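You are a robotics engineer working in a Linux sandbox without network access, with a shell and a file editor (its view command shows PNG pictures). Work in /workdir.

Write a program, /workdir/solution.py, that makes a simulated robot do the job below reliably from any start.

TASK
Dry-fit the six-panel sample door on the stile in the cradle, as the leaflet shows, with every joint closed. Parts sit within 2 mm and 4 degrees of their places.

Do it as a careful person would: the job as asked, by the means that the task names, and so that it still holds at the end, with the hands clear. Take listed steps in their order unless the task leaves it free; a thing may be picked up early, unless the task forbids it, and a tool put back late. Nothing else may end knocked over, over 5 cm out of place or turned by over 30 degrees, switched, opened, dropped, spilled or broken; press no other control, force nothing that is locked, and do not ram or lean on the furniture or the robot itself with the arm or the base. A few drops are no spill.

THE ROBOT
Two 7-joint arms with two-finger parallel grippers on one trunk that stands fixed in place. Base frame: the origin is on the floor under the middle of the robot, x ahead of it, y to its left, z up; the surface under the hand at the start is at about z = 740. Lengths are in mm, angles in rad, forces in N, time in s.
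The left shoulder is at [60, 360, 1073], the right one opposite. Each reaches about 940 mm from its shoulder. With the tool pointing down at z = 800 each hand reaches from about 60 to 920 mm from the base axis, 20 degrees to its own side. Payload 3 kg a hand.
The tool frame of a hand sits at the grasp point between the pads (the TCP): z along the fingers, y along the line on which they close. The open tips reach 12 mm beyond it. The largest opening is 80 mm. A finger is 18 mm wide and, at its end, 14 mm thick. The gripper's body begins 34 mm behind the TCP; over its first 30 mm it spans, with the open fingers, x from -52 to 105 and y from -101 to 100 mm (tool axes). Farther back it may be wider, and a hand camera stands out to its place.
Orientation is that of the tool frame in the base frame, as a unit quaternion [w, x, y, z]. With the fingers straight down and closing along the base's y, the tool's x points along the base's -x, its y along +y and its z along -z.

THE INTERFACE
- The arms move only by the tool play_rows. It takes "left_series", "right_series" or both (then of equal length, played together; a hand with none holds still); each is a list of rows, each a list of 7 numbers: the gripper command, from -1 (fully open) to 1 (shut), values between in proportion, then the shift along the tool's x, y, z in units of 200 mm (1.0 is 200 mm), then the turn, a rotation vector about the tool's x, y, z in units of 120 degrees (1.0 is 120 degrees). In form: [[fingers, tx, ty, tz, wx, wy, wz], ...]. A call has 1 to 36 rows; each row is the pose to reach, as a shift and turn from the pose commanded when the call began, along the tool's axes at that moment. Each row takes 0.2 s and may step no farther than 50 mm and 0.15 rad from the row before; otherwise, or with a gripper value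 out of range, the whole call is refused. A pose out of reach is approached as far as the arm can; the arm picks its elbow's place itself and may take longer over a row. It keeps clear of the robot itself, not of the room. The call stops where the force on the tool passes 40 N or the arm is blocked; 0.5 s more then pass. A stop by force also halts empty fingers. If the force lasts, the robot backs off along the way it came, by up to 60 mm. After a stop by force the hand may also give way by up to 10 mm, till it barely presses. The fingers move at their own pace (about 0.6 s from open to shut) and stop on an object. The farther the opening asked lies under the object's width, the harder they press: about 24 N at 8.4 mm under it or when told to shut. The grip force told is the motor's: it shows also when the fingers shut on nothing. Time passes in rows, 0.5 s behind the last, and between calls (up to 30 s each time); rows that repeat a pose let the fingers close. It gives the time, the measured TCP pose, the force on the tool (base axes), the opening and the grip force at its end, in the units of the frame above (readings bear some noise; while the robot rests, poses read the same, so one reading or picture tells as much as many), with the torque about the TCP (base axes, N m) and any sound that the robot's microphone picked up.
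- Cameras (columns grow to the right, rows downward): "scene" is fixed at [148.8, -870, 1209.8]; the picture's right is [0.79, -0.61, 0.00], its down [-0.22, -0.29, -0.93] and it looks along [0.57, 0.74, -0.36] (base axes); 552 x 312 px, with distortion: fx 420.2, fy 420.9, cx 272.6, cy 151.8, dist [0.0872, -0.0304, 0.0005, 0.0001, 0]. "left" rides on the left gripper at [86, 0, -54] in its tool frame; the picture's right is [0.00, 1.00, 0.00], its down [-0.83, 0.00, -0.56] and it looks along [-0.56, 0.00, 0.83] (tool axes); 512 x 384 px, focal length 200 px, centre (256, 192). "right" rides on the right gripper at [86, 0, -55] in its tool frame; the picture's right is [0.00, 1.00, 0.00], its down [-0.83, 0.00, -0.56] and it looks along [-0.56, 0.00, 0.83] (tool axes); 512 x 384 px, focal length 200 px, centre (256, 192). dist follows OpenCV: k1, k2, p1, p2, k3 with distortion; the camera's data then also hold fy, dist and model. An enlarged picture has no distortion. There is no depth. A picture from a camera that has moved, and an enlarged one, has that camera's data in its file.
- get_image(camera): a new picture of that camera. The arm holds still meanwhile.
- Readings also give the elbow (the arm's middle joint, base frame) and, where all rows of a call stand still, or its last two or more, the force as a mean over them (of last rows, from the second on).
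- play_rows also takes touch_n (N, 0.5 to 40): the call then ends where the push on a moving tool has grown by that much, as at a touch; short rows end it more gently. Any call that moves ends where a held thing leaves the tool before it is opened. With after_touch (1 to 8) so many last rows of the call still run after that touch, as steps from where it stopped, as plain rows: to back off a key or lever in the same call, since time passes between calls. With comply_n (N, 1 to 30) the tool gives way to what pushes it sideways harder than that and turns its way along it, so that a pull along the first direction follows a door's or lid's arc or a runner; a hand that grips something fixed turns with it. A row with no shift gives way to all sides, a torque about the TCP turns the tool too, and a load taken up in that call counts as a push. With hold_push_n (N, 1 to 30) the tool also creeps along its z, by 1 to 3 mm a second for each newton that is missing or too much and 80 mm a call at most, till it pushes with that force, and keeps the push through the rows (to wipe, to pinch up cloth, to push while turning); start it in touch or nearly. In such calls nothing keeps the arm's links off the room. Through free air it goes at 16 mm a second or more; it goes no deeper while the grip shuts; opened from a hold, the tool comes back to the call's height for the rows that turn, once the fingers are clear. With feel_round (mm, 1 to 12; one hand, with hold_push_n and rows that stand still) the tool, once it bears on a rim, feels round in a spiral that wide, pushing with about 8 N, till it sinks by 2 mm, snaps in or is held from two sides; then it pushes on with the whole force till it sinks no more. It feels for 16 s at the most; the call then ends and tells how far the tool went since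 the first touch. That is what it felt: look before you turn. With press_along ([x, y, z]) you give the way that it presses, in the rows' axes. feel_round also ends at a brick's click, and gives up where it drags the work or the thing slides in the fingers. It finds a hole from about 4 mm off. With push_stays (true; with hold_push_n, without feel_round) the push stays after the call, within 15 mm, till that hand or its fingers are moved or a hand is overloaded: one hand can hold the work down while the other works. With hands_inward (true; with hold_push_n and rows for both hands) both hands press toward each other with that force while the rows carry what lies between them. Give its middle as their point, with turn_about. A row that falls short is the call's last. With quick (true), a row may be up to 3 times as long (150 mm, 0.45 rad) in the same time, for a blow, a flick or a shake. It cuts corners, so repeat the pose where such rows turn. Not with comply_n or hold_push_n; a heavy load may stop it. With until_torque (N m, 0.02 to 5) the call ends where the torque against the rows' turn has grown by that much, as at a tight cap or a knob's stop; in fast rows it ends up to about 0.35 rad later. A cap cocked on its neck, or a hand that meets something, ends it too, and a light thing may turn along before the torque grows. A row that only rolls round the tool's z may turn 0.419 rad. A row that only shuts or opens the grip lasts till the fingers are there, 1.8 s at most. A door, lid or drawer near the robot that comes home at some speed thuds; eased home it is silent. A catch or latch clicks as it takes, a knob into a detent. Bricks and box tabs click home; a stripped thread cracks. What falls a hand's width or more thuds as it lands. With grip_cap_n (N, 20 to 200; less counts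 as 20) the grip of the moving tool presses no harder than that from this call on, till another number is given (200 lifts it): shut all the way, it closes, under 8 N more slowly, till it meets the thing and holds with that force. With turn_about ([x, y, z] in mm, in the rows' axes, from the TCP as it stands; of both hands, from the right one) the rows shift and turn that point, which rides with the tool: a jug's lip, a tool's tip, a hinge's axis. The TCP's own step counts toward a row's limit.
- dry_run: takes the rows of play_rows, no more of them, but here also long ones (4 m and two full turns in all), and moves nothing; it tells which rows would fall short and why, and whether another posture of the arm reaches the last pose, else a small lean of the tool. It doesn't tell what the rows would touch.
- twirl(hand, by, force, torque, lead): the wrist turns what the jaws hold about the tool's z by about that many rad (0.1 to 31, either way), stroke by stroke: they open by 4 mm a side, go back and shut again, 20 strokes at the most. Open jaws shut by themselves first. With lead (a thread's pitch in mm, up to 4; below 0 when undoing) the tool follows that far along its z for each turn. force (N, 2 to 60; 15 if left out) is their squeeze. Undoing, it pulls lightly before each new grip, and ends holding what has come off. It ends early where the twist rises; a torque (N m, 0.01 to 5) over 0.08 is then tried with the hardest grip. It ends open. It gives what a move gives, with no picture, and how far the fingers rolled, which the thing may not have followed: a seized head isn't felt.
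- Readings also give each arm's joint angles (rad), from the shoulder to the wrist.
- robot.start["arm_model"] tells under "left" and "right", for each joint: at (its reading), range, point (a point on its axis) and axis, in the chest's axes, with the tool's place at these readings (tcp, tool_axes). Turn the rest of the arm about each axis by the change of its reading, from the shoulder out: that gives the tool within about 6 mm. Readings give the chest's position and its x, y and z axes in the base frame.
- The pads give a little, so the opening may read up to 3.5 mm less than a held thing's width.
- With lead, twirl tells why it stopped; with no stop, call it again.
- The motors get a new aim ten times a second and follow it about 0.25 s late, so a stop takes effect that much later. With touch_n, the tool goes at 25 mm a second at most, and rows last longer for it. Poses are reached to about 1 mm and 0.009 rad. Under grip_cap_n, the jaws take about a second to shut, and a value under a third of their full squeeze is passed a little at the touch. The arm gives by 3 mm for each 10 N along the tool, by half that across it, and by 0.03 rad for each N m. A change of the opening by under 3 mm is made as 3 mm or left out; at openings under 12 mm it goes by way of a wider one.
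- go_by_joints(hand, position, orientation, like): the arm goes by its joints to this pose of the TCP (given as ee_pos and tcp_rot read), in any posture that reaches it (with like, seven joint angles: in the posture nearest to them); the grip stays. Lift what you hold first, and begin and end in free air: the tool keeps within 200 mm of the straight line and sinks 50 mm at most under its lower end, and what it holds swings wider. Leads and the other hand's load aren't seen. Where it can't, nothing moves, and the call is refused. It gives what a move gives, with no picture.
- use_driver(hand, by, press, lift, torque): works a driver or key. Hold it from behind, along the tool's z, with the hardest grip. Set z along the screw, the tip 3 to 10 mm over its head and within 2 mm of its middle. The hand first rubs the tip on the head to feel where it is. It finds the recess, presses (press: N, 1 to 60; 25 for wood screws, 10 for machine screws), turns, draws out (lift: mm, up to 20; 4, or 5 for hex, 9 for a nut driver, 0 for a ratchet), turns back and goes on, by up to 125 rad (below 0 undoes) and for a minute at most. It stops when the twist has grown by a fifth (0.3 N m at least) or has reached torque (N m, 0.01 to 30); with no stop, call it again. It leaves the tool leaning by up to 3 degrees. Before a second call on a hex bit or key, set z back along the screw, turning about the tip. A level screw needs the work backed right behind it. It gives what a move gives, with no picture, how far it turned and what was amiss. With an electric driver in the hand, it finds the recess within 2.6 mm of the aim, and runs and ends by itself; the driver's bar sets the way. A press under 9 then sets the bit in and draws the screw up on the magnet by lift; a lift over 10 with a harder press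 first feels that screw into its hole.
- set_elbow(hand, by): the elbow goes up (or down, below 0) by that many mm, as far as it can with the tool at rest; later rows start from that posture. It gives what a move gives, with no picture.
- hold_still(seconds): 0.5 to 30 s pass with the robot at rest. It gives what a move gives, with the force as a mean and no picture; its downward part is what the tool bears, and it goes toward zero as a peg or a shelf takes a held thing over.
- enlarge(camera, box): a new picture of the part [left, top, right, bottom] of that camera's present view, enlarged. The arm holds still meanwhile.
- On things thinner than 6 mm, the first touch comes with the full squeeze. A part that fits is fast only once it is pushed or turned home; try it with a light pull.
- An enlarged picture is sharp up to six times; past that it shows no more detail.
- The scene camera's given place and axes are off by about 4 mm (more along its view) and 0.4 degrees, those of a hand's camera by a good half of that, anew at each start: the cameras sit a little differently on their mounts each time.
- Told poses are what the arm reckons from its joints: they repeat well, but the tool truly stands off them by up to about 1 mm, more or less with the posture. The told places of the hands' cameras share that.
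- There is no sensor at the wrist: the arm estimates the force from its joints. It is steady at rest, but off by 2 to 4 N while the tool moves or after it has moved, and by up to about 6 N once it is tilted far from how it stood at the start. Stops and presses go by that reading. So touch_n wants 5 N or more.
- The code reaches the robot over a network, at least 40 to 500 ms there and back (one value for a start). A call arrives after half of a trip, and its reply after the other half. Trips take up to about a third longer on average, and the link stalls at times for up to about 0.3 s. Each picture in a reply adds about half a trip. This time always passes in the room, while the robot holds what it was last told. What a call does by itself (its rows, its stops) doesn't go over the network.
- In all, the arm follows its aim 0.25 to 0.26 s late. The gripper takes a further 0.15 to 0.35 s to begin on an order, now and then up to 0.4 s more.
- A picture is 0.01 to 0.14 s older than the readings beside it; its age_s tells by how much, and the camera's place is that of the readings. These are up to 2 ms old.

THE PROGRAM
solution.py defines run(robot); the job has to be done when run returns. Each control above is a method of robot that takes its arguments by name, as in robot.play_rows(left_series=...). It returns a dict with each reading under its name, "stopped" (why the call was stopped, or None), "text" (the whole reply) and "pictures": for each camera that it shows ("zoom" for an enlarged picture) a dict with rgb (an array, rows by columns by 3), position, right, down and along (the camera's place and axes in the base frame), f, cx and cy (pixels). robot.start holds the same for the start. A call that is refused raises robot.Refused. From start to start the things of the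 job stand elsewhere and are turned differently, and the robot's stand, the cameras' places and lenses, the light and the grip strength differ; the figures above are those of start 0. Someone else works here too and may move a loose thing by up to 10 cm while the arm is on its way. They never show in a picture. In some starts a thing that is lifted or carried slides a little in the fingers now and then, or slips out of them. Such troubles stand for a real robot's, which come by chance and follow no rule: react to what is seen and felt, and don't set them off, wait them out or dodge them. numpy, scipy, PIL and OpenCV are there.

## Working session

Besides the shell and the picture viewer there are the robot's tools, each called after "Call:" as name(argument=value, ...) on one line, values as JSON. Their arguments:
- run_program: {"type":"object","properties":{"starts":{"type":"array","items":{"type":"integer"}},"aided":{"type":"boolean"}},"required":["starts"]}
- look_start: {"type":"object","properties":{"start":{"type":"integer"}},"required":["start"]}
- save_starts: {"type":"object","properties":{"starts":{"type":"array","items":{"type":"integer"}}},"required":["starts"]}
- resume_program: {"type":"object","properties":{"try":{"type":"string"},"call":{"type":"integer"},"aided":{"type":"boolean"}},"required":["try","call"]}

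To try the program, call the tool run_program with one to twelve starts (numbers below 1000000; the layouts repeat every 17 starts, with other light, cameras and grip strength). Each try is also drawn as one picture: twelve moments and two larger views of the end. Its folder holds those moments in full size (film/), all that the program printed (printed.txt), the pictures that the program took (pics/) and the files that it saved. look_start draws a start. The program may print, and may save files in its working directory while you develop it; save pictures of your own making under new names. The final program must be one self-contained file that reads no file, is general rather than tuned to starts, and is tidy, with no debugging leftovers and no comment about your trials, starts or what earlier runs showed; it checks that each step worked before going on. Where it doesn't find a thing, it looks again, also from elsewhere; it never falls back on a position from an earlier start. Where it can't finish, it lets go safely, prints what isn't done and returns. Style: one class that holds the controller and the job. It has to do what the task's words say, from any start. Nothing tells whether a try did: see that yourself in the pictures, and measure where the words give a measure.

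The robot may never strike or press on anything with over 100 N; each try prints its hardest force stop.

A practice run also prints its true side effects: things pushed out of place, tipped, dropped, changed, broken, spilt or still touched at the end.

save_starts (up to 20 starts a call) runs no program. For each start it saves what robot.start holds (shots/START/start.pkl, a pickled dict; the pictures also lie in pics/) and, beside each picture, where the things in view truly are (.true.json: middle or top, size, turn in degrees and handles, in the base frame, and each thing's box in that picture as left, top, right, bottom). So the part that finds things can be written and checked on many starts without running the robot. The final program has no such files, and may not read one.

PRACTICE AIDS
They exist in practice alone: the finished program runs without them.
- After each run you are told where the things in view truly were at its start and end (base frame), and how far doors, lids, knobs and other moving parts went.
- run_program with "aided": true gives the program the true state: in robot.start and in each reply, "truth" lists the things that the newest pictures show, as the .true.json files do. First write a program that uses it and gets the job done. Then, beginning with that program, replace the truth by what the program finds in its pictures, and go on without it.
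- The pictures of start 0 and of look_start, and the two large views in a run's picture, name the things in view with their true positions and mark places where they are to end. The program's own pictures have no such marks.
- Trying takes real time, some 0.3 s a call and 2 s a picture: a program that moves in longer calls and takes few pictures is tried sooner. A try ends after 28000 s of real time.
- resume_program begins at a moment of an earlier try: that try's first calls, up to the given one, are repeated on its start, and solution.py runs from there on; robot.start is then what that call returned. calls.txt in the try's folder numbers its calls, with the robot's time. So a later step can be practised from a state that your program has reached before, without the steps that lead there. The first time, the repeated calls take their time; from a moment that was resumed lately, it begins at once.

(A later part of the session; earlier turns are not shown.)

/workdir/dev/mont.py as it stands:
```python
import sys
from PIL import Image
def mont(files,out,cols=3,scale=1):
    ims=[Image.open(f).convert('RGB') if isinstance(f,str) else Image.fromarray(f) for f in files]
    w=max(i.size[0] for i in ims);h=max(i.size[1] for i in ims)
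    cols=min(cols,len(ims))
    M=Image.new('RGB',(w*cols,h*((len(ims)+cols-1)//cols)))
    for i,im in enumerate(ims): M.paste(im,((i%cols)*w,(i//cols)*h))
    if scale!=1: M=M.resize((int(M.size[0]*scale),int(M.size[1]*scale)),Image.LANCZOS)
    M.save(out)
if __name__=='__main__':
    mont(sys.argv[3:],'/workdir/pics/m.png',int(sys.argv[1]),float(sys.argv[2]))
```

```bash
cd /workdir/runs/017_start8; wc log.txt; cut -c1-210 log.txt | head -150
```

```text
  276  3830 23273 log.txt
survey ()
lacking [] rail holder[680 495 753] panel holder[ 665 -205  753] cradle[819 150 767] stile[715 150 755] stile[820 150 767] leaflet[1009 -270  877] lockR[544 379 750] bottomR[808 463 750] topR[547 293 750] longM
EXAMINE stile
 see stile (819.9 150.1 767.3|-90.3 -0.4 0.4) [true [820.0, 150.0, 768.0] y-90.0 t0] d 0.9/0.1 cam 0.7 0.7 sh0.94 ov1,2
== call 142 t=108 real=93 fitted=1
EXAMINE stile
 see stile (714.9 150.1 755.4|-90.3 -0.4 -179.2) [true [715.0, 150.0, 756.0] y-90.0 t180] d 0.7/0.1 cam 0.6 1.1 sh0.99 ov3,4
EXAMINE bottomR
 see bottomR (808.1 462.7 750.3|21.4 0.0 -90.2) [true [808.0, 463.0, 751.0] y21.0 t90] d 0.8/0.6 cam 0.7 0.9 sh0.96 ov5,6
EXAMINE topR
 see topR (547.6 293.6 750.0|-140.8 0.6 -89.9) [true [548.0, 294.0, 751.0] y39.0 t90] d 0.7/0.2 cam 0.7 1.0 sh0.98 ov7,8
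EXAMINE friezeR
 see friezeR (589.2 600.5 747.9|148.3 0.9 -90.3) [true [587.0, 602.0, 751.0] y-32.0 t90 ERR] d 1.5/0.7 cam 1.0 1.5 sh0.69 ov9,10
PICK_UP left stile ax1 at[0. 0. 0.] z[ 0. -0. -1.] c0.5 lean0
 see stile (715.0 150.1 755.4|-90.0 0.2 -179.8) [true [715.0, 150.0, 756.0] y-90.0 t180] d 0.9/0.3 cam 0.6 sh1.00 ov11
 #234 play_rows left {'touch_n': 10} F [0.3, 0.0, 0.1] [714.9 149.7 758.9] 
 see stile (714.8 149.8 825.7|-89.8 -0.1 -179.8) [true [715.0, 150.0, 826.0] y-90.0 t180] d 0.2/0.0 cam 0.3 sh0.97 ov12
== call 246 t=204 real=157 fitted=1
LAY_ASIDE left stile
 see stile (699.1 152.6 824.9|-92.4 -0.0 180.0) [true [699.0, 153.0, 825.0] y-92.0 t180] d 0.4/0.2 cam 0.4 sh1.00 ov13
 #255 play_rows left {'touch_n': 6} F [-1.1, 0.5, 3.0] [700.  152.6 758.4] 
 LET_GO left gap21.8 grip27 F[-1.1, 0.5, 3.0]
 see stile (700.1 153.0 755.4|-92.3 0.3 180.0) [true [700.0, 153.0, 756.0] y-92.0 t180] d 0.5/0.1 cam 0.5 sh1.00 ov14
== call 264 t=217 real=170 fitted=1
PICK_UP left friezeR ax0 at[ 0. -4. 17.] z[ 0.2 -0.2 -1. ] c1.0 lean0
 see friezeR (547.2 293.3 750.2|-140.8 0.1 -89.6) [true [548.0, 294.0, 751.0] y39.0 t90] d 1.0/0.0 cam 1.5 sh0.99 ov15
 #276 play_rows left {'touch_n': 10} F [-0.3, 0.3, 0.1] [558.  280.3 756.9] 
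 see friezeR (547.4 294.0 820.0|-140.7 0.3 -89.7) [true [548.0, 295.0, 821.0] y39.0 t90] d 0.2/0.1 cam 0.2 sh0.98 ov16
== call 288 t=240 real=186 fitted=1
INSERT left friezeR ax0 at[-0. -4. 17.] z[ 1.   0.  -0.3] c1.0 rel0
 see friezeR (819.6 43.0 901.5|89.8 -0.1 -179.9) [true [819.0, 43.0, 902.0] y-90.0 t180] d 0.7/0.1 0.7/0.3 cam 0.7 sh0.99 ov17
 see friezeR (819.9 42.4 870.0|90.2 -0.0 -179.9) [true [820.0, 42.0, 870.0] y-90.0 t180] d 0.3/0.1 0.3/0.1 cam 0.3 sh0.97 ov18
 #313 play_rows left {'touch_n': 6} F [1.4, -0.2, -2.5] [812.5  41.4 842.4] STOP stopped in row 9 (left hand): the force on the tool changed by as much as was asked; the commanded pose now li
 see friezeR (818.7 41.2 876.1|89.8 0.2 179.7) [true [819.0, 41.0, 877.0] y-90.0 t179] d 0.1/0.1 0.2/0.0 cam 0.2 sh0.97 ov19
 see friezeR (819.3 42.2 869.8|90.3 0.3 179.7) [true [820.0, 42.0, 870.0] y-90.0 t179] d 0.4/0.1 0.0/0.0 cam 0.3 sh1.00 ov20
 #334 play_rows left {'touch_n': 6} F [0.4, 0.6, 2.5] [811.9  42.1 830. ] 
 LET_GO left gap29.4 grip27 F[0.4, 0.6, 2.5]
 see friezeR (820.0 41.5 846.5|-90.1 0.0 -0.6) [true [820.0, 42.0, 847.0] y-90.0 t180] d 0.5/0.3 0.9/0.0 cam 0.5 sh0.90 ov21
 seat frieze rail [ 0.35 -0.13 -0.17] -0.16 0.0
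== call 348 t=291 real=227 fitted=2
PICK_UP left topR ax0 at[  0.   4. -17.] z[ 0. -0. -1.] c1.2 lean0
 see topR (587.0 600.9 748.9|-31.9 -0.1 91.0) [true [587.0, 602.0, 751.0] y-32.0 t90] d 1.1/0.7 cam 0.6 sh0.92 ov22
 #361 play_rows left {'touch_n': 10} F [1.3, -0.3, -0.4] [596.3 615.3 756.7] 
 see topR (585.8 601.1 818.9|-32.1 -0.0 89.9) [true [587.0, 602.0, 820.0] y-32.0 t90] d 0.8/0.0 cam 0.9 sh0.98 ov23
== call 373 t=315 real=243 fitted=2
INSERT left topR ax0 at[  0.   3. -18.] z[ 1. -0.  0.] c1.0 rel0
 see topR (820.9 -34.4 902.5|-90.3 -0.2 -179.6) [true [820.0, -34.0, 903.0] y-90.0 t180] d 0.7/0.1 0.0/0.0 cam 0.7 sh0.94 ov24
 see topR (820.4 -33.8 870.6|-90.0 0.2 -180.0) [true [820.0, -33.0, 871.0] y-90.0 t180] d 0.3/0.2 0.5/0.2 cam 0.6 sh0.95 ov25
 #399 play_rows left {'touch_n': 6} F [0.1, 0.7, 2.4] [813.5 -34.1 864.1] 
 LET_GO left gap29.4 grip27 F[0.1, 0.7, 2.4]
 see topR (821.1 -34.3 846.7|-89.8 0.1 -1.1) [true [820.0, -33.0, 847.0] y-90.0 t180] d 0.9/0.2 0.6/0.3 cam 1.0 sh0.97 ov26
 seat top rail [-0.02  1.54  0.16] 0.18 0.0
== call 416 t=359 real=277 fitted=3
PICK_UP left lockR ax0 at[ 0. -4.  0.] z[-0.  0. -1.] c0.7 lean0
 see lockR (543.5 379.5 750.0|46.3 0.1 -90.6) [true [545.0, 379.0, 751.0] y-134.0 t90] d 1.1/0.4 cam 0.7 sh0.91 ov27
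 #431 play_rows left {'touch_n': 10} F [-0.3, -0.9, 0.5] [543.6 379.5 757.5] 
 see lockR (543.1 379.7 819.2|46.4 0.0 -89.9) [true [544.0, 379.0, 820.0] y-134.0 t90] d 0.5/0.1 cam 0.5 sh0.74 ov28
== call 443 t=385 real=293 fitted=3
INSERT left lockR ax0 at[ 0. -4. -0.] z[ 1.  0. -0.] c1.7 rel0
 see lockR (821.1 190.7 901.2|-90.9 0.0 -0.0) [true [820.0, 191.0, 901.0] y90.0 t0] d 0.1/0.4 0.0/0.0 cam 0.4 sh0.75 ov29
 see lockR (820.5 191.8 870.5|-90.1 0.1 -0.1) [true [820.0, 192.0, 870.0] y91.0 t0] d 0.2/0.2 0.8/0.2 cam 0.3 sh0.73 ov30
 see lockR (820.6 191.2 871.1|-90.6 0.1 -0.1) [true [820.0, 191.0, 870.0] y90.0 t0] d 0.3/0.2 0.1/0.1 cam 0.4 sh0.73 ov31
 see lockR (820.7 190.4 869.9|-90.7 -0.2 0.1) [true [820.0, 190.0, 869.0] y90.0 t0] d 0.3/0.1 0.5/0.0 cam 0.3 sh0.75 ov32
 #486 play_rows left {'touch_n': 6} F [-0.3, 0.6, -0.9] [812.9 190.2 848. ] STOP stopped in row 14 (left hand): the force on the tool changed by as much as was asked; the commanded pose now l
 LET_GO left gap43.5 grip27 F[-0.3, 0.6, -0.9]
 see lockR (820.8 189.7 846.9|-90.0 0.0 -0.2) [true [820.0, 190.0, 847.0] y90.0 t0] d 0.8/0.2 1.8/0.3 cam 0.6 sh0.87 ov33
 seat lock rail [-0.12  1.83 -0.1 ] -0.08 0.0
== call 505 t=438 real=336 fitted=4
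PICK_UP left bottomR ax0 at[ 0. -4.  0.] z[ 0. -0. -1.] c1.1 lean0
 see bottomR (807.4 462.7 750.0|21.5 0.3 -90.7) [true [808.0, 463.0, 751.0] y21.0 t90] d 0.8/0.1 cam 0.7 sh0.86 ov34
 #521 play_rows left {'touch_n': 10} F [0.2, -0.5, -0.4] [807.3 462.8 757.3] 
 see bottomR (807.9 462.5 819.7|21.4 -0.1 -90.0) [true [808.0, 464.0, 821.0] y21.0 t90] d 0.3/0.1 cam 0.4 sh0.92 ov35
== call 533 t=467 real=355 fitted=4
INSERT left bottomR ax0 at[ 0. -4.  0.] z[ 1.  0. -0.] c4.2 rel0
 see bottomR (820.1 319.0 901.6|-89.9 -0.1 0.3) [true [819.0, 319.0, 903.0] y-90.0 t180] d 0.3/0.1 0.0/0.0 cam 0.3 sh0.98 ov36
 see bottomR (820.0 319.8 871.0|-90.1 -0.1 0.2) [true [819.0, 320.0, 872.0] y-90.0 t180] d 0.1/0.0 0.6/0.1 cam 0.1 sh0.98 ov37
 #557 play_rows left {'touch_n': 6} F [1.1, -0.6, -0.2] [813.1 320.4 846.8] 
 LET_GO left gap55.7 grip27 F[1.1, -0.6, -0.2]
 see bottomR (820.3 320.1 845.8|-91.0 -0.1 0.3) [true [820.0, 320.0, 847.0] y-91.0 t180] d 1.0/0.1 0.7/0.5 cam 0.8 sh0.95 ov38
 seat bottom rail [-0.16  1.01 -1.23] -1.18 -0.0
== call 572 t=506 real=385 fitted=5
PICK_UP left medP ax1 at[ 0.  0. 11.] z[-0. -0. -1.] c0.6 lean0
 see medP (664.9 -145.6 778.2|90.0 -0.0 0.2) [true [665.0, -145.0, 779.0] y-90.0 t0] d 0.6/0.1 cam 0.5 sh0.86 ov39
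 #584 play_rows left {'touch_n': 10} F [-0.3, -1.2, 0.5] [ 664.8 -144.8  792.8] 
 see medP (664.7 -145.3 847.4|90.0 -0.1 -0.7) [true [665.0, -145.0, 848.0] y-90.0 t1] d 0.5/0.2 cam 0.5 sh0.95 ov40
== call 595 t=528 real=402 fitted=5
INSERT left medP ax1 at[-1. -0. 11.] z[-0. -0. -1.] c0.9 rel72
 see medP (819.6 251.6 994.5|90.1 0.2 0.2) [true [820.0, 253.0, 995.0] y-90.0 t0] d 0.6/0.1 1.0/0.6 1.2/0.6 cam 0.3 sh0.93 ov41
 see medP (819.2 252.9 964.2|90.5 0.0 0.0) [true [819.0, 253.0, 964.0] y-90.0 t0] d 0.5/0.2 1.0/0.3 0.8/0.7 cam 0.5 0.2 sh0.92 ov42,43
 #627 play_rows left {'touch_n': 6} F [0.4, -0.9, -0.6] [819.5 250.2 957. ] 
 see medP (819.3 251.6 943.6|90.5 0.1 0.0) [true [820.0, 252.0, 944.0] y-90.0 t0] d 0.1/0.1 0.2/0.2 0.2/1.2 cam 0.5 0.4 sh0.93 ov44,45
 #647 play_rows left {'touch_n': 6} F [-0.1, -0.6, 0.0] [817.8 250.9 894. ] 
 LET_GO left gap13.4 grip27 F[-0.1, -0.6, 0.0]
 see medP (820.4 252.8 807.4|-90.5 1.8 -0.7) [true [820.0, 253.0, 809.0] y-90.0 t0] d 0.9/0.4 0.7/0.2 0.6/1.0 cam 0.6 sh0.55 ov46
 seat medium panel [-0.77  0.84 -1.08] 0.3 0.03
== call 665 t=594 real=456 fitted=6
PICK_UP left longP ax1 at[28.  0. 11.] z[ 0.  -0.3 -1. ] c0.7 lean0
 see longP (589.5 -160.6 777.9|90.1 0.0 -0.1) [true [590.0, -160.0, 779.0] y-90.0 t0] d 0.7/0.2 cam 1.0 sh0.82 ov47
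 #676 play_rows left {'touch_n': 10} F [-0.6, -1.0, 1.3] [ 589.4 -131.4  792. ] 
 see longP (589.4 -157.6 853.7|89.7 6.0 -0.4) [true [590.0, -160.0, 849.0] y-90.0 t0 ERR] d 0.3/0.3 cam 0.5 sh0.87 ov48
 moved 6.4 mm 5.7 deg
== call 688 t=616 real=471 fitted=6
INSERT left longP ax1 at[25. -0.  8.] z[-0.  -0.2 -1. ] c1.4 rel72
 see longP (819.8 109.7 993.2|90.3 4.4 0.3) [true [820.0, 111.0, 990.0] y-89.0 t6 ERR] d 0.1/0.5 0.6/0.7 0.4/0.8 cam 0.5 sh0.78 ov49
 moved 2.7 mm 4.3 deg
== call 696 t=620 real=477 fitted=6
INSERT left longP ax1 at[26. -0. 11.] z[-0.  -0.1 -1. ] c2.7 rel72
 see longP (820.7 111.9 997.5|90.8 4.7 0.0) [true [820.0, 113.0, 991.0] y-89.0 t10 ERR] d 0.7/0.2 0.5/0.2 0.1/0.0 cam 0.6 sh0.71 ov50
 moved 2.6 mm 4.5 deg
== call 703 t=623 real=481 fitted=6
HAND_OVER left longP ax1 at[-28.   0.   0.] z[1. 0. 0.] c5.2
 see longP (653.1 -63.2 876.7|99.0 26.2 -14.1) [true [654.0, -63.0, 875.0] y-80.0 t25] d 1.9/2.1 cam 0.5 1.1 sh0.86 ov51,52
 moved 5.3 mm 10.1 deg
== call 721 t=637 real=496 fitted=6
INSERT left longP ax1 at[27. -0. 11.] z[-0.  -0.2 -1. ] c1.5 rel72
 see longP (819.9 112.6 996.3|90.2 3.8 0.2) [true [820.0, 113.0, 992.0] y-90.0 t5 ERR] d 0.7/0.5 0.2/0.1 0.2/0.2 cam 0.6 sh0.82 ov53
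 moved 2.3 mm 3.8 deg
 see longP (819.5 112.5 959.0|90.1 -8.8 0.1) [true [819.0, 112.0, 959.0] y-90.0 t9] d 0.4/1.7 0.6/0.3 0.9/0.6 cam 0.5 0.8 sh0.97 ov54,55
 moved 4.7 mm 8.7 deg
 see longP (821.0 112.9 963.7|90.8 -0.0 0.0) [true [821.0, 113.0, 964.0] y-89.0 t0] d 0.2/0.2 0.4/0.4 0.3/0.2 cam 0.4 0.3 sh0.90 ov56,57
 #772 play_rows left {'touch_n': 6} F [-0.3, -0.4, 0.1] [820.8 141.4 957.4] 
 see longP (820.7 112.9 944.5|89.9 0.0 -0.1) [true [820.0, 113.0, 945.0] y-90.0 t0] d 0.4/0.2 0.5/0.1 0.4/0.3 cam 0.4 0.5 sh0.89 ov58,59
 #792 play_rows left {'touch_n': 6} F [0.3, -0.5, 1.0] [820.7 141.3 892. ] 
 LET_GO left gap13.4 grip26 F[0.3, -0.5, 1.0]
 see longP (819.8 113.1 808.5|-89.9 0.0 0.5) [true [820.0, 113.0, 809.0] y-90.0 t0] d 0.5/0.3 1.0/0.6 1.1/0.6 cam 0.5 sh0.92 ov60
 seat long panel [-1.08 -0.19 -0.07] -0.05 0.0
== call 808 t=713 real=576 fitted=7
PICK_UP right shortP ax1 at[ 9.  0. 11.] z[-0.   0.7 -0.7] c0.7 lean0
 see shortP (589.9 -280.0 779.0|-90.0 0.8 -0.1) [true [590.0, -280.0, 779.0] y-90.0 t0] d 0.5/0.3 cam 0.5 sh1.00 ov61
 #821 play_rows right {'touch_n': 10} F [1.4, -0.4, -1.4] [ 590.2 -291.2  791.8] 
 see shortP (589.1 -281.2 842.8|-90.0 -4.6 -0.0) [true [589.0, -281.0, 848.0] y-90.0 t1 ERR] d 0.5/0.1 cam 0.4 sh0.98 ov62
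 moved 5.9 mm 5.8 deg
== call 833 t=737 real=596 fitted=7
INSERT right shortP ax1 at[ 9.  0. 16.] z[-0.   0.8 -0.6] c1.3 rel107
 see shortP (820.8 1.8 997.7|-89.7 -0.3 0.1) [true [821.0, 2.0, 1001.0] y-90.0 t4 ERR] d 0.6/0.4 0.2/0.3 0.1/0.1 cam 1.2 sh0.89 ov63
 moved 2.8 mm 0.2 deg
 see shortP (821.8 2.4 966.6|-89.6 4.8 0.6) [true [822.0, 5.0, 967.0] y-90.0 t5 ERR] d 0.8/0.7 0.8/0.4 1.9/0.6 cam 0.8 0.2 sh0.66 ov64,65
 moved 3.4 mm 4.5 deg
 see shortP (821.5 4.6 962.4|-89.8 -0.1 0.1) [true [822.0, 5.0, 963.0] y-90.0 t0] d 1.0/0.4 0.7/0.9 1.4/0.6 cam 1.6 0.2 sh0.90 ov66,67
 see shortP (820.5 4.0 962.5|-89.8 0.2 -0.3) [true [820.0, 4.0, 964.0] y-90.0 t1] d 0.4/0.1 0.3/0.6 0.7/0.1 cam 0.7 0.3 sh0.90 ov68,69
 #897 play_rows right {'touch_n': 6} F [1.9, -0.4, -0.7] [820.2  -6.5 955.9] 
 see shortP (820.3 2.9 942.8|-89.9 0.3 -0.2) [true [820.0, 3.0, 944.0] y-90.0 t1] d 0.5/0.3 0.8/0.7 0.5/0.2 cam 0.3 0.4 sh0.78 ov70,71
 #918 play_rows right {'touch_n': 6} F [1.5, -1.2, -1.2] [820.4  -7.2 927.3] 
 LET_GO right gap13.4 grip26 F[1.5, -1.2, -1.2]
MISHAP the short panel is not in its place
survey (array([820.72,   4.34, 806.41]),)
lacking ['short panel'] rail holder[680 494 753] panel holder[ 665 -205  753] cradle[819 150 767] stile[700 153 755] stile[820 149 768] leaflet[1009 -270  877] lockR[821 191 846] bottomR[820 320 846] friezeR[82
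== call 1382 t=1144 real=1001 fitted=7
PICK_UP right shortP ax1 at[-9.  0. 11.] z[ 0.  -0.3 -1. ] c0.6 lean0
 see shortP (739.7 -130.1 778.3|90.1 -0.0 0.4) [true [740.0, -130.0, 779.0] y-90.0 t0] d 0.3/0.1 cam 0.6 sh0.82 ov72
```

View /workdir/runs/017_start8/film.png

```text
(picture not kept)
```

```bash
cd /workdir/runs/017_start8; cut -c1-170 log.txt | sed -n '151,276p' | grep -v "^ *moved" | cut -c1-165 | head -110; python3 ../../dev/mont.py 2 0.75 ov/46.jpg ov/48.jpg ov/64.jpg ov/65.jpg
```

```text
 #1396 play_rows right {'touch_n': 10} F [-1.0, 0.4, 0.3] [ 740.  -138.5  792.5] 
 see shortP (739.4 -130.5 847.9|90.4 0.1 -0.3) [true [739.0, -130.0, 848.0] y-90.0 t0] d 0.3/0.1 cam 0.4 sh0.91 ov73
== call 1408 t=1198 real=1027 fitted=7
HAND_OVER right shortP ax1 at[  9.   0. -11.] z[-0.7  0.   0.7] c1.4
 see shortP (650.3 -60.8 886.9|150.8 -72.2 -47.7) [true [650.0, -60.0, 887.0] y-29.0 t78] d 0.9/0.3 cam 0.5 0.8 sh0.92 ov74,75
 #1428 play_rows left {'touch_n': 10} F [-0.7, 1.1, 1.5] [644.6 -46.6 895. ] 
 LET_GO right gap13.4 grip27 F[0.3, -0.1, -2.2]
 see shortP (650.5 -61.4 886.6|149.9 -71.8 -46.8) [true [650.0, -60.0, 887.0] y-28.0 t78] d 0.2/0.3 cam 0.6 sh0.91 ov76
== call 1441 t=1231 real=1058 fitted=7
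INSERT left shortP ax1 at[  9.  -0. -13.] z[ 0.  -0.7 -0.7] c1.3 rel107
 see shortP (820.1 3.9 993.3|90.4 -5.0 -179.9) [true [820.0, 3.0, 995.0] y-90.0 t179] d 0.4/0.2 0.0/0.0 0.4/0.4 cam 0.5 sh0.97 ov77
== call 1451 t=1240 real=1066 fitted=7
INSERT left shortP ax1 at[  9.   0. -12.] z[ 0.  -0.8 -0.6] c1.7 rel107
 see shortP (820.2 3.4 993.1|90.4 1.0 179.7) [true [820.0, 2.0, 994.0] y-90.0 t174] d 0.1/0.3 0.3/0.3 0.1/0.1 cam 0.1 sh0.94 ov78
 see shortP (820.5 1.9 963.1|90.0 5.0 179.7) [true [821.0, 2.0, 964.0] y-90.0 t175] d 0.6/0.2 0.9/1.8 0.2/0.3 cam 0.5 0.3 sh0.92 ov79,80
 see shortP (821.9 2.5 962.4|90.2 -0.1 -179.8) [true [822.0, 3.0, 963.0] y-90.0 t180] d 0.8/0.1 0.8/0.8 0.5/0.4 cam 0.6 0.5 sh0.91 ov81,82
 #1498 play_rows left {'touch_n': 6} F [-0.1, 0.5, 2.1] [821.9  14.3 955.4] 
 see shortP (821.1 4.2 941.8|90.3 0.1 180.0) [true [821.0, 4.0, 942.0] y-90.0 t180] d 0.3/0.2 0.6/1.0 1.2/1.1 cam 0.4 0.7 sh0.90 ov83,84
 see shortP (821.9 3.7 942.6|90.3 -0.2 179.5) [true [822.0, 4.0, 943.0] y-90.0 t179] d 0.2/0.2 0.1/0.6 0.5/1.0 cam 0.3 0.6 sh0.92 ov85,86
 #1535 play_rows left {'touch_n': 6} F [-0.2, -0.5, 1.8] [821.4  14.6 928.6] 
 LET_GO left gap13.4 grip27 F[-0.2, -0.5, 1.8]
 see shortP (820.9 3.5 807.8|-89.2 0.1 -1.4) [true [820.0, 4.0, 809.0] y-90.0 t0] d 0.3/0.4 0.6/0.6 1.2/0.2 cam 0.2 sh0.90 ov87
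 seat short panel [-0.52  0.64 -0.74] -0.69 0.0
== call 1554 t=1317 real=1155 fitted=8
PICK_UP left medM ax1 at[0. 0. 5.] z[-0.  0. -1.] c0.6 lean0
 see medM (611.4 89.9 752.6|-130.3 -0.4 0.3) [true [612.0, 91.0, 753.0] y50.0 t0] d 0.5/0.1 cam 0.7 sh0.98 ov88
 #1566 play_rows left {'touch_n': 10} F [-0.7, 0.0, 0.6] [611.8  90.2 761.6] 
 see medM (610.9 90.4 823.5|-130.1 -0.4 -0.0) [true [611.0, 91.0, 824.0] y50.0 t0] d 0.4/0.1 cam 0.4 sh0.98 ov89
== call 1578 t=1341 real=1176 fitted=8
INSERT left medM ax1 at[-0. -0.  4.] z[ 0.  0. -1.] c0.8 rel42
 see medM (820.5 253.9 977.7|-89.9 -0.0 0.1) [true [820.0, 255.0, 978.0] y90.0 t0] d 0.9/0.0 0.5/0.4 0.7/0.3 cam 0.9 sh0.98 ov90
 see medM (820.1 253.7 947.1|-89.6 0.3 -0.5) [true [820.0, 254.0, 947.0] y90.0 t1] d 0.2/0.2 0.3/0.3 0.9/0.8 cam 0.4 0.6 sh0.98 ov91,92
 REFUSED go_by_joints it found no way there; nothing moved
MISHAP it found no way there; nothing moved
survey (None,)
lacking ['short panel'] rail holder[680 494 753] panel holder[ 665 -205  753] cradle[819 150 767] stile[701 152 755] stile[820 149 768] leaflet[1009 -270  877] lockR
== call 1778 t=1473 real=1353 fitted=8
INSERT left medM ax1 at[0. 0. 4.] z[ 0. -0. -1.] c0.8 rel42
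 see medM (819.5 252.5 977.1|-89.7 -0.2 0.3) [true [819.0, 254.0, 978.0] y90.0 t0] d 0.3/0.1 0.8/0.2 0.5/0.4 cam 0.4 sh0.97 ov93
 see medM (818.7 252.8 945.8|-89.5 -0.2 -0.1) [true [819.0, 253.0, 947.0] y90.0 t0] d 0.5/0.3 0.7/0.2 1.1/0.7 cam 0.7 0.7 sh0.89 ov94,95
 #1813 play_rows left {'touch_n': 6} F [-0.1, -0.6, -0.3] [819.1 252.7 933.5] 
 see medM (820.0 252.6 926.0|-90.2 0.2 0.4) [true [820.0, 253.0, 927.0] y90.0 t1] d 0.1/0.4 0.4/0.2 0.2/0.5 cam 0.6 0.3 sh0.93 ov96,97
 see medM (818.5 252.4 925.4|-89.7 0.1 -0.1) [true [819.0, 253.0, 926.0] y90.0 t1] d 0.1/0.1 0.1/0.2 0.4/0.2 cam 0.4 0.2 sh0.92 ov98,99
 #1848 play_rows left {'touch_n': 6} F [0.4, -0.8, -0.5] [819.6 251.8 893.6] 
 LET_GO left gap21.8 grip27 F[0.4, -0.8, -0.5]
 see medM (818.5 252.8 848.4|-91.1 -0.4 -1.4) [true [820.0, 252.0, 846.0] y90.0 t0] d 0.6/0.2 0.5/0.5 0.9/1.2 cam 0.7 sh0.75 ov100
 seat medium muntin [-0.78 -1.01  2.37] 2.69 -0.01
 PRESS medM [0.16 2.69]
  #1869 play_rows left {'touch_n': 15} F [0.8, 0.6, 3.1] [815.6 245.  869.8] 
 see medM (819.5 252.2 845.9|-89.4 0.2 0.2) [true [821.0, 253.0, 846.0] y90.0 t0] d 0.8/0.2 0.8/0.3 1.0/0.6 cam 0.6 sh0.97 ov101
 seat medium muntin [-0.23 -0.04 -0.16] -0.02 0.0
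== call 1878 t=1569 real=1444 fitted=9
PICK_UP left longM ax1 at[16.  0. -5.] z[-0.1  0.2 -1. ] c0.6 lean0
 see longM (637.2 238.0 752.2|124.8 0.2 179.6) [true [637.0, 239.0, 753.0] y125.0 t0] d 0.3/0.2 cam 0.5 sh0.99 ov102
 #1888 play_rows left {'touch_n': 10} F [0.9, -1.1, 0.1] [628.8 250.5 760.4] 
 see longM (637.4 238.2 822.0|125.1 0.3 179.9) [true [637.0, 239.0, 823.0] y125.0 t0] d 0.4/0.3 cam 0.5 sh1.00 ov103
== call 1900 t=1589 real=1459 fitted=9
INSERT left longM ax1 at[17. -0. -5.] z[-0.  -0.3 -1. ] c1.2 rel28
 see longM (820.5 111.7 975.9|-90.0 0.1 -179.8) [true [821.0, 112.0, 978.0] y-90.0 t1] d 1.1/0.3 0.0/0.0 1.4/1.1 cam 1.5 sh0.99 ov104
 see longM (821.1 112.5 944.1|-89.9 -0.1 -179.4) [true [821.0, 112.0, 947.0] y-90.0 t1 ERR] d 0.8/0.3 0.7/1.3 0.5/0.9 cam 1.1 0.6 sh0.81 ov105,106
 see longM (822.4 112.0 945.2|-90.0 -0.3 -179.1) [true [823.0, 112.0, 948.0] y-90.0 t0 ERR] d 0.4/0.2 0.2/0.2 0.3/0.3 cam 0.5 0.7 sh0.83 ov107,108
 #1949 play_rows left {'touch_n': 6} F [0.5, 0.7, 0.5] [822.7  96.2 933.8] 
 see longM (822.2 112.3 924.6|-89.7 -0.2 -179.9) [true [822.0, 112.0, 928.0] y-90.0 t1 ERR] d 0.6/0.0 0.4/0.2 0.3/0.2 cam 1.0 0.3 sh0.80 ov109,110
 #1969 play_rows left {'touch_n': 6} F [-0.8, -0.6, -0.2] [823.4  95.7 921.8] STOP stopped in row 9 (left hand): the force on the tool changed by as much as was aske
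 see longM (822.3 111.3 950.8|-89.6 0.3 178.5) [true [823.0, 111.0, 954.0] y-90.0 t1 ERR] d 0.2/0.5 0.0/0.0 1.6/0.5 cam 0.2 sh0.99 ov111
 see longM (823.1 111.8 941.7|-90.4 -5.7 -179.0) [true [823.0, 112.0, 948.0] y-90.0 t0 ERR] d 0.7/0.4 0.1/0.1 0.6/0.3 cam 1.1 0.4 sh0.68 ov112,113
 see longM (822.9 118.2 949.2|-90.0 5.6 179.5) [true [822.0, 112.0, 950.0] y-90.0 t6 ERR] d 0.8/0.3 0.2/0.2 0.4/0.2 cam 1.2 0.6 sh0.76 ov114,115
 see longM (823.2 106.0 944.4|-90.0 0.1 180.0) [true [822.0, 105.0, 945.0] y-90.0 t1] d 1.2/0.2 0.2/0.1 1.1/0.2 cam 0.8 0.7 sh0.88 ov116,117
 #2029 play_rows left {'touch_n': 6} F [0.4, 0.5, -0.2] [822.1  95.  928.3] 
 see longM (822.0 112.5 922.8|-89.4 0.1 179.7) [true [821.0, 112.0, 924.0] y-89.0 t1] d 0.7/0.1 0.1/0.1 0.2/0.2 cam 1.0 0.1 sh0.90 ov118,119
 #2049 play_rows left {'touch_n': 6} F [-0.7, -0.6, 0.5] [822.1  95.6 876. ] 
 LET_GO left gap21.8 grip27 F[-0.7, -0.6, 0.5]
 see longM (821.3 112.5 845.5|-89.8 0.0 1.0) [true [820.0, 113.0, 846.0] y-90.0 t0] d 0.6/0.1 1.4/0.7 1.0/0.7 cam 0.6 sh0.98 ov120
 seat long muntin [-0.47  1.29 -0.57] -0.57 0.0
== call 2066 t=1709 real=1585 fitted=10
PICK_UP left shortM ax1 at[-14.   0.   5.] z[-0.6 -0.3 -0.7] c0.6 lean0
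 see shortM (552.4 -16.3 752.0|-150.9 0.3 -0.2) [true [552.0, -16.0, 753.0] y-151.0 t0] d 0.7/0.3 cam 0.4 sh0.95 ov121
 #2078 play_rows left {'touch_n': 10} F [0.2, -1.6, 3.1] [567.7  -8.2 759.1] 
MISHAP the left hand got no hold of the short muntin
survey (array([552.4 , -16.26, 751.98]),)
lacking ['short panel'] rail holder[680 498 753] panel holder[ 665 -205  753] cradle[819 150 767] stile[820 149 768] leaflet[1009 -270  877] lockR[822 191 845] botto
== call 2523 t=2031 real=1883 fitted=10
EXAMINE stile
 see stile (700.3 153.3 755.5|-92.5 -0.5 -179.4) [true [700.0, 153.0, 756.0] y-92.0 t180] d 0.3/0.1 cam 0.3 0.5 sh0.98 ov122,123
PICK_UP left shortM ax1 at[-14.   0.   5.] z[ 0.7  0.2 -0.7] c0.9 lean0
 see shortM (562.1 -64.6 751.8|12.9 -0.4 -0.2) [true [562.0, -65.0, 753.0] y-167.0 t0] d 0.7/0.2 cam 1.2 sh0.97 ov124
 #2560 play_rows left {'touch_n': 10} F [-0.2, -0.4, -1.4] [545.6 -68.2 759.3] 
 see shortM (561.2 -63.9 824.9|12.9 4.0 0.2) [true [562.0, -64.0, 823.0] y-167.0 t0] d 0.8/0.1 cam 0.5 sh0.93 ov125
== call 2572 t=2104 real=1934 fitted=10
HAND_OVER left shortM ax2 at[ 0. -4.  0.] z[-0.5  0.9 -0. ] c1.9
 see shortM (656.8 53.9 887.3|-41.6 -18.4 -47.1) [true [657.0, 54.0, 887.0] y139.0 t50] d 0.4/0.9 cam 0.3 0.2 sh0.93 ov126,127
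== call 2592 t=2123 real=1956 fitted=10
HAND_OVER left shortM ax2 at[0. 4. 0.] z[-0.5 -0.9  0. ] c1.9
 see shortM (644.2 56.2 882.2|-146.5 16.1 52.4) [true [644.0, 57.0, 882.0] y34.0 t55] d 0.4/0.2 cam 0.6 0.4 sh0.94 ov128,129
 #2613 play_rows right {'touch_n': 10} F [0.3, -1.5, -1.4] [644.   50.7 886.6] 
 LET_GO left gap21.8 grip27 F[-2.9, 0.6, 2.5]
 see shortM (644.7 57.2 881.9|-146.0 16.0 53.0) [true [644.0, 56.0, 882.0] y34.0 t55] d 0.4/0.2 cam 0.5 sh0.97 ov130
== call 2628 t=2159 real=1999 fitted=10
INSERT right shortM ax2 at[1. 4. 0.] z[ 0.9 -0.5  0. ] c1.9 rel42
 see shortM (822.0 4.4 975.9|90.4 0.6 0.2) [true [822.0, 5.0, 976.0] y-90.0 t0] d 0.2/0.2 0.2/0.5 0.7/1.0 cam 0.1 sh1.00 ov131
 see shortM (822.5 2.1 943.6|90.8 -0.5 -0.1) [true [822.0, 3.0, 944.0] y-90.0 t1] d 0.3/0.2 0.6/0.4 0.4/1.0 cam 0.0 0.4 sh0.89 ov132,133
 see shortM (820.9 2.7 944.9|90.4 0.1 0.1) [true [820.0, 3.0, 945.0] y-90.0 t0] d 0.2/0.4 1.0/0.3 0.3/0.2 cam 0.2 0.2 sh0.92 ov134,135
 #2679 play_rows right {'touch_n': 6} F [1.0, 0.0, 4.2] [813.8   4.7 926.8] 
 REFUSED go_by_joints it found no way there; nothing moved
Traceback (most recent call last):
  File "x3.py", line 119, in run
  File "solution.py", line 1724, in run
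    self.park(hand)
    ~~~~~~~~~^^^^^^
  File "solution.py", line 1072, in park
```

View /workdir/pics/m.png

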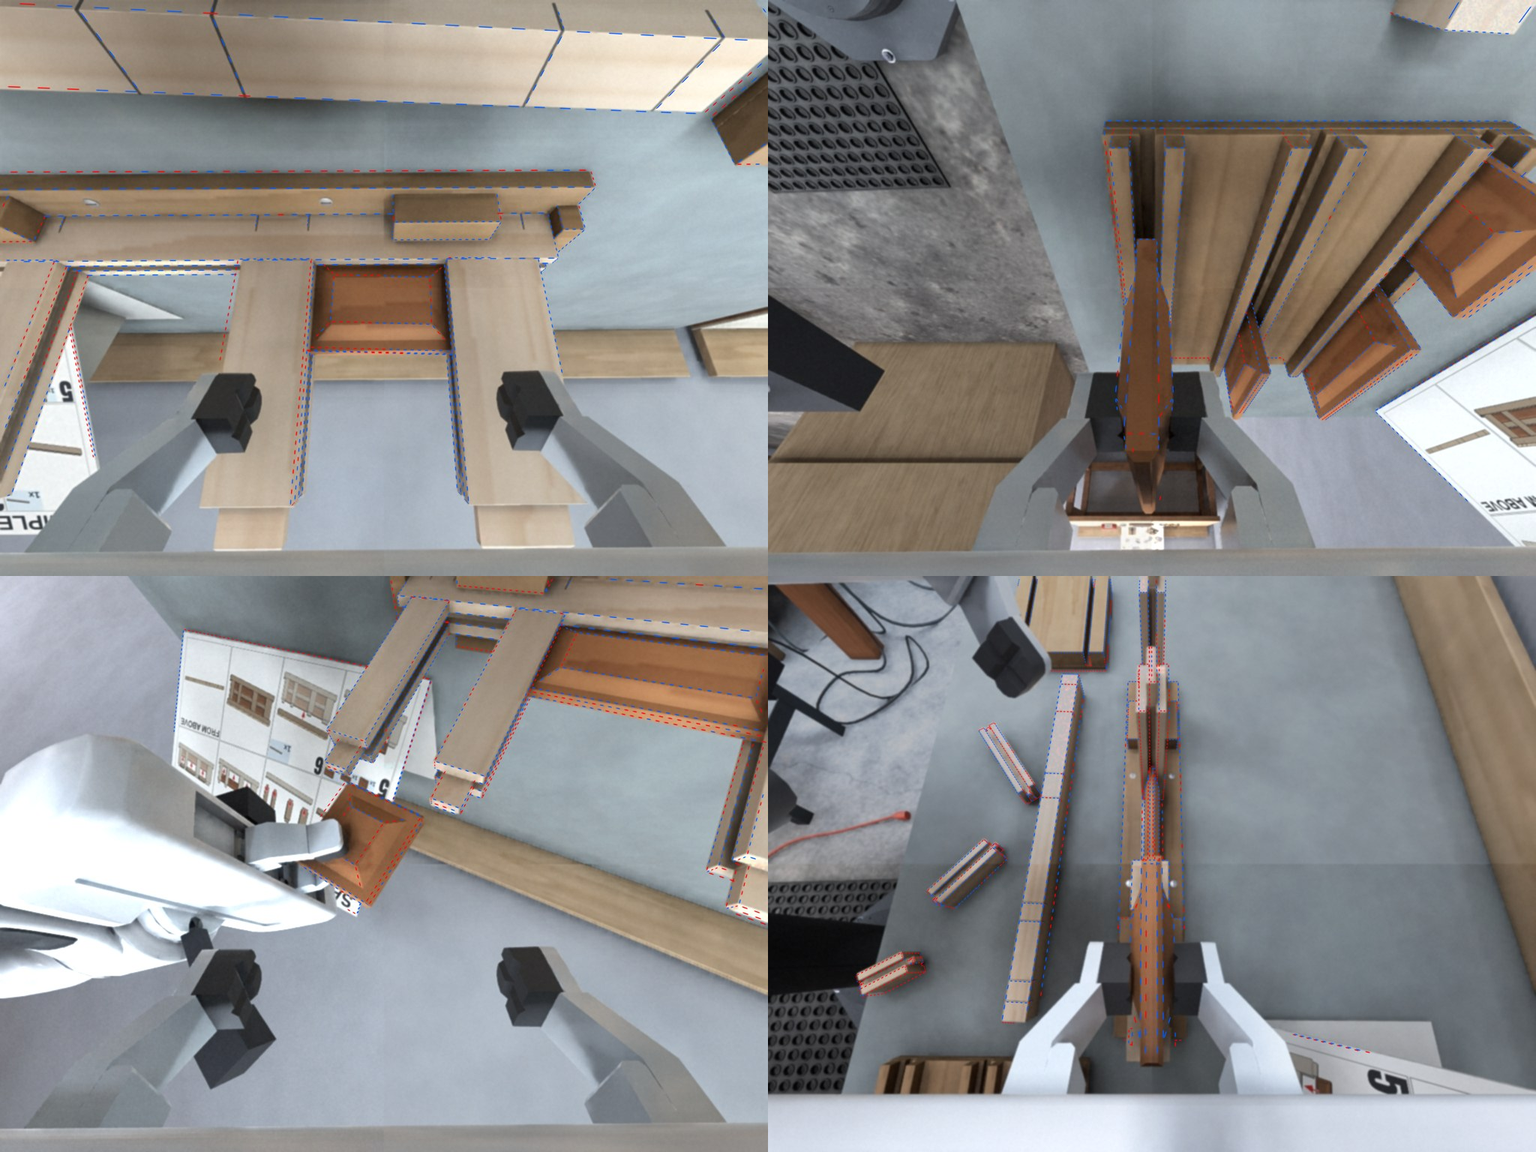

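```bash
cd /workdir/runs/017_start8; sed -n '1,3p;919,932p' calls.txt | cut -c1-260; grep -n -i -B2 -A1 refus calls.txt | cut -c1-330; sed -n '2070,2082p;2678,2690p' calls.txt | cut -c1-200; ls pics | wc -l; ls pics | sed -n '1000,1003p'; du -sh .
```

```text
1 1.9 s go_by_joints
2 3.2 s go_by_joints
3 4.7 s go_by_joints
919 798.1 s play_rows
920 799.9 s play_rows
921 801.3 s play_rows
922 803.5 s go_by_joints
923 805.0 s go_by_joints
924 806.4 s go_by_joints
925 808.6 s play_rows
926 810.0 s go_by_joints
927 811.4 s go_by_joints
928 812.7 s go_by_joints
929 813.8 s hold_still
930 813.8 s get_image
931 813.9 s enlarge
932 814.0 s enlarge
2070 1718.4 s hold_still
2071 1718.4 s get_image
2072 1718.5 s enlarge
2073 1718.6 s enlarge
2074 1718.7 s enlarge
2075 1718.8 s enlarge
2076 1719.7 s play_rows
2077 1722.6 s play_rows
2078 1723.6 s play_rows
2079 1724.6 s play_rows
2080 1725.5 s play_rows
2081 1727.5 s play_rows
2082 1729.4 s play_rows
2678 2199.5 s play_rows
2679 2200.4 s play_rows
2680 2201.4 s play_rows
2681 2202.4 s play_rows
2682 2204.1 s go_by_joints
2683 2206.3 s go_by_joints
2684 2207.9 s go_by_joints
2816
1726_right.png
1727_zoom.json
1727_zoom.png
1728_zoom.json
426M	.
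```

```bash
cd /workdir/runs/017_start8; cat pics/1727_zoom.json | cut -c1-500; echo; awk '$4=="get_image"||$4=="enlarge"{n++} $1==930||$1==2071{print $1,n}' calls.txt; ls pics | grep -c scene; ls pics | sed -n '1,24p' | tr '\n' ' '
```

```text
{"position": [589.6, -53.8, 1068.8], "right": [-0.0024, -1.0, -0.002], "down": [-0.999, 0.0023, 0.0451], "along": [-0.0451, 0.0021, -0.999], "f": 400.1, "cx": 512.0, "cy": 384.0, "age_s": 0.089}

930 436
2071 1061
2
000_left.json 000_left.png 000_right.json 000_right.png 000_scene.json 000_scene.png 006_right.json 006_right.png 007_zoom.json 007_zoom.png 008_zoom.json 008_zoom.png 009_zoom.json 009_zoom.png 010_zoom.json 010_zoom.png 013_right.json 013_right.png 014_zoom.json 014_zoom.png 015_zoom.json 015_zoom.png 016_zoom.json 016_zoom.png 
```

```bash
cd /workdir/runs/017_start8; ls pics/930* pics/2071* pics/207[6-9]* pics/208*png; python3 ../../dev/mont.py 3 1 pics/930_*.png pics/2071_*.png ov/106.jpg; python3 - <<'E'
from PIL import Image
a=Image.open('/workdir/pics/m.png'); 
import glob
M=Image.new('RGB',(1536,768)); M.paste(Image.open(glob.glob('pics/930_*.png')[0]),(0,0)); M.paste(Image.open(glob.glob('pics/2071_*.png')[0]),(0,384)); M.paste(Image.open('ov/105.jpg'),(512,0)); M.save('/workdir/pics/m.png')
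E
```

```text
pics/2071_left.json
pics/2071_left.png
pics/2081_right.png
pics/2082_zoom.png
pics/2083_zoom.png
pics/2084_zoom.png
pics/2085_zoom.png
pics/2087_left.png
pics/2088_zoom.png
pics/2089_zoom.png
pics/208_zoom.pngls: cannot access 'pics/930*': No such file or directory
ls: cannot access 'pics/207[6-9]*': No such file or directory
Traceback (most recent call last):
  File "/workdir/runs/017_start8/../../dev/mont.py", line 12, in <module>
    mont(sys.argv[3:],'/workdir/pics/m.png',int(sys.argv[1]),float(sys.argv[2]))
    ~~~~^^^^^^^^^^^^^^^^^^^^^^^^^^^^^^^^^^^^^^^^^^^^^^^^^^^^^^^^^^^^^^^^^^^^^^^^
  File "/workdir/runs/017_start8/../../dev/mont.py", line 4, in mont
    ims=[Image.open(f).convert('RGB') if isinstance(f,str) else Image.fromarray(f) for f in files]
         ~~~~~~~~~~^^^
FileNotFoundError: [Errno 2] No such file or directory: 'pics/930_*.png'
Traceback (most recent call last):
  File "<stdin>", line 4, in <module>
IndexError: list index out of range
```

View /workdir/pics/m.png

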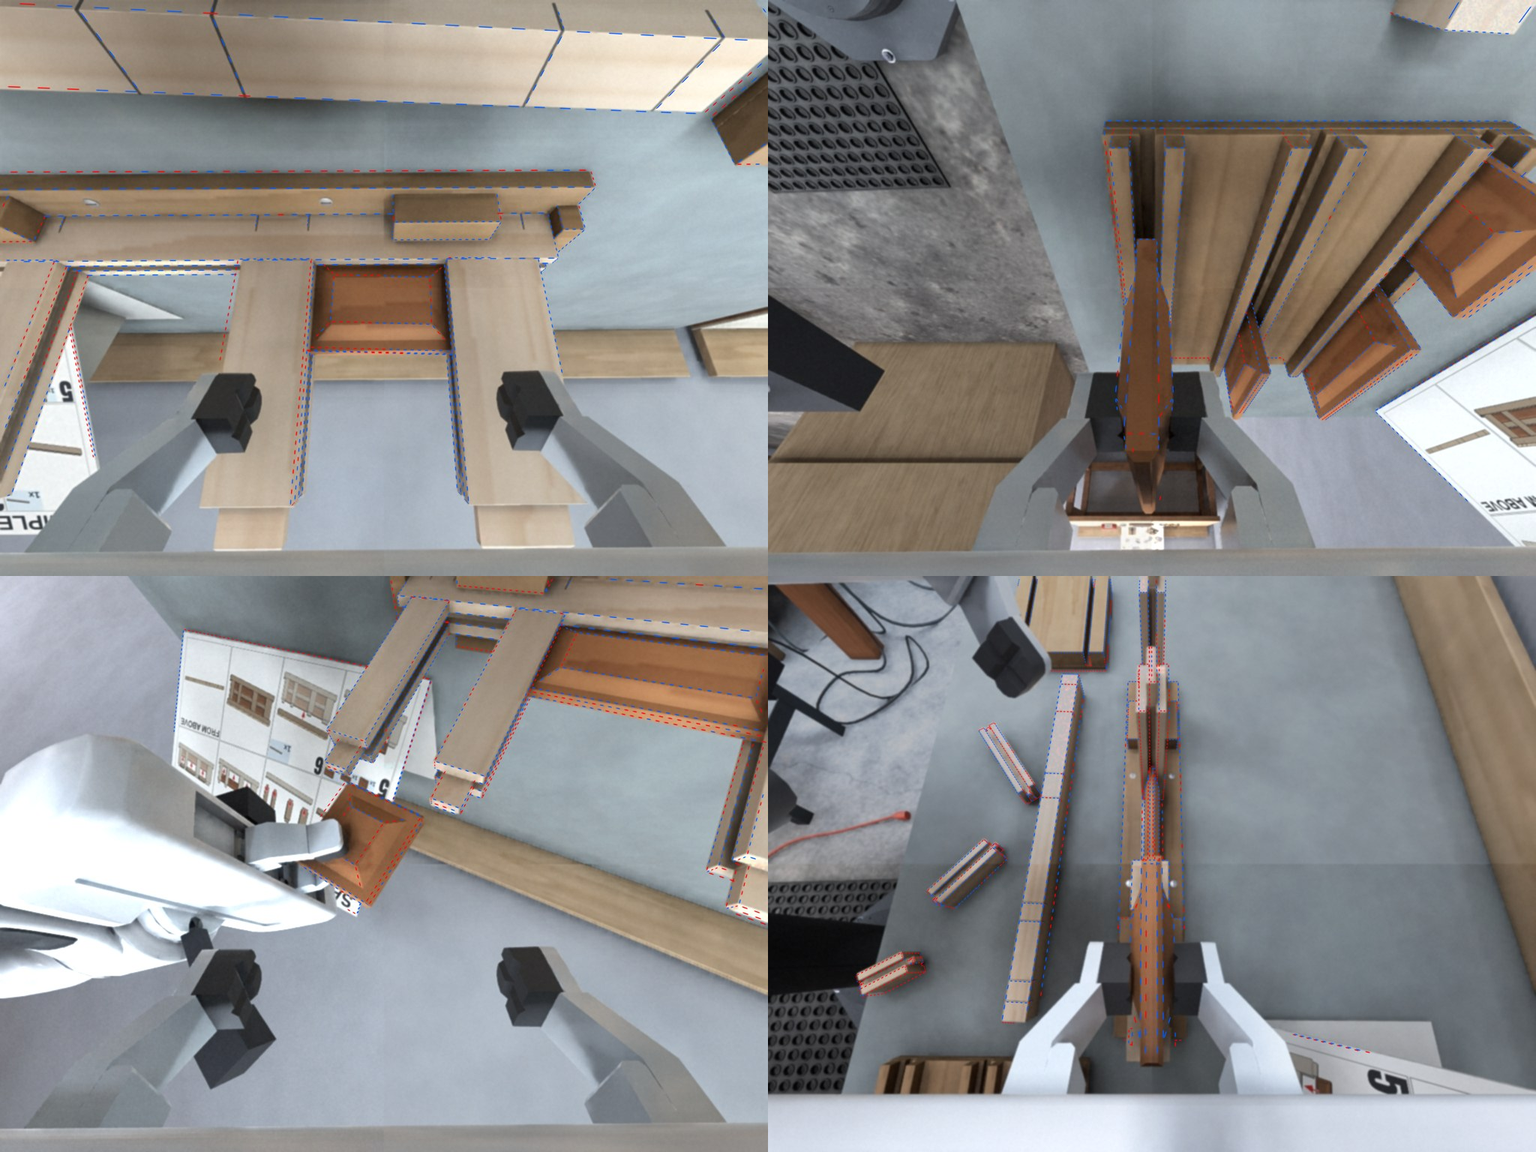

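```bash
cd /workdir/runs/017_start8; ls pics/9[0-4]?_[lr]*png pics/20[5-9]?_[lr]*png | tr '\n' ' '; awk '$4=="get_image" && (($1>890&&$1<950)||($1>2050&&$1<2100)){printf $1" "}' calls.txt
```

```text
pics/2055_left.png pics/2065_right.png pics/2071_left.png pics/2081_right.png pics/2087_left.png pics/904_left.png pics/910_right.png pics/919_left.png pics/925_right.png pics/934_left.png pics/940_right.png 904 910 930 944 2061 2071 2089 2096 
```

```bash
cd /workdir/runs/017_start8; python3 - <<'E'
from PIL import Image
M=Image.new('RGB',(1536,768)); M.paste(Image.open('pics/925_right.png'),(0,0)); M.paste(Image.open('pics/2065_right.png'),(0,384)); M.paste(Image.open('ov/105.jpg'),(512,0)); M.save('/workdir/pics/m.png')
E
```

```text
(no output)
```

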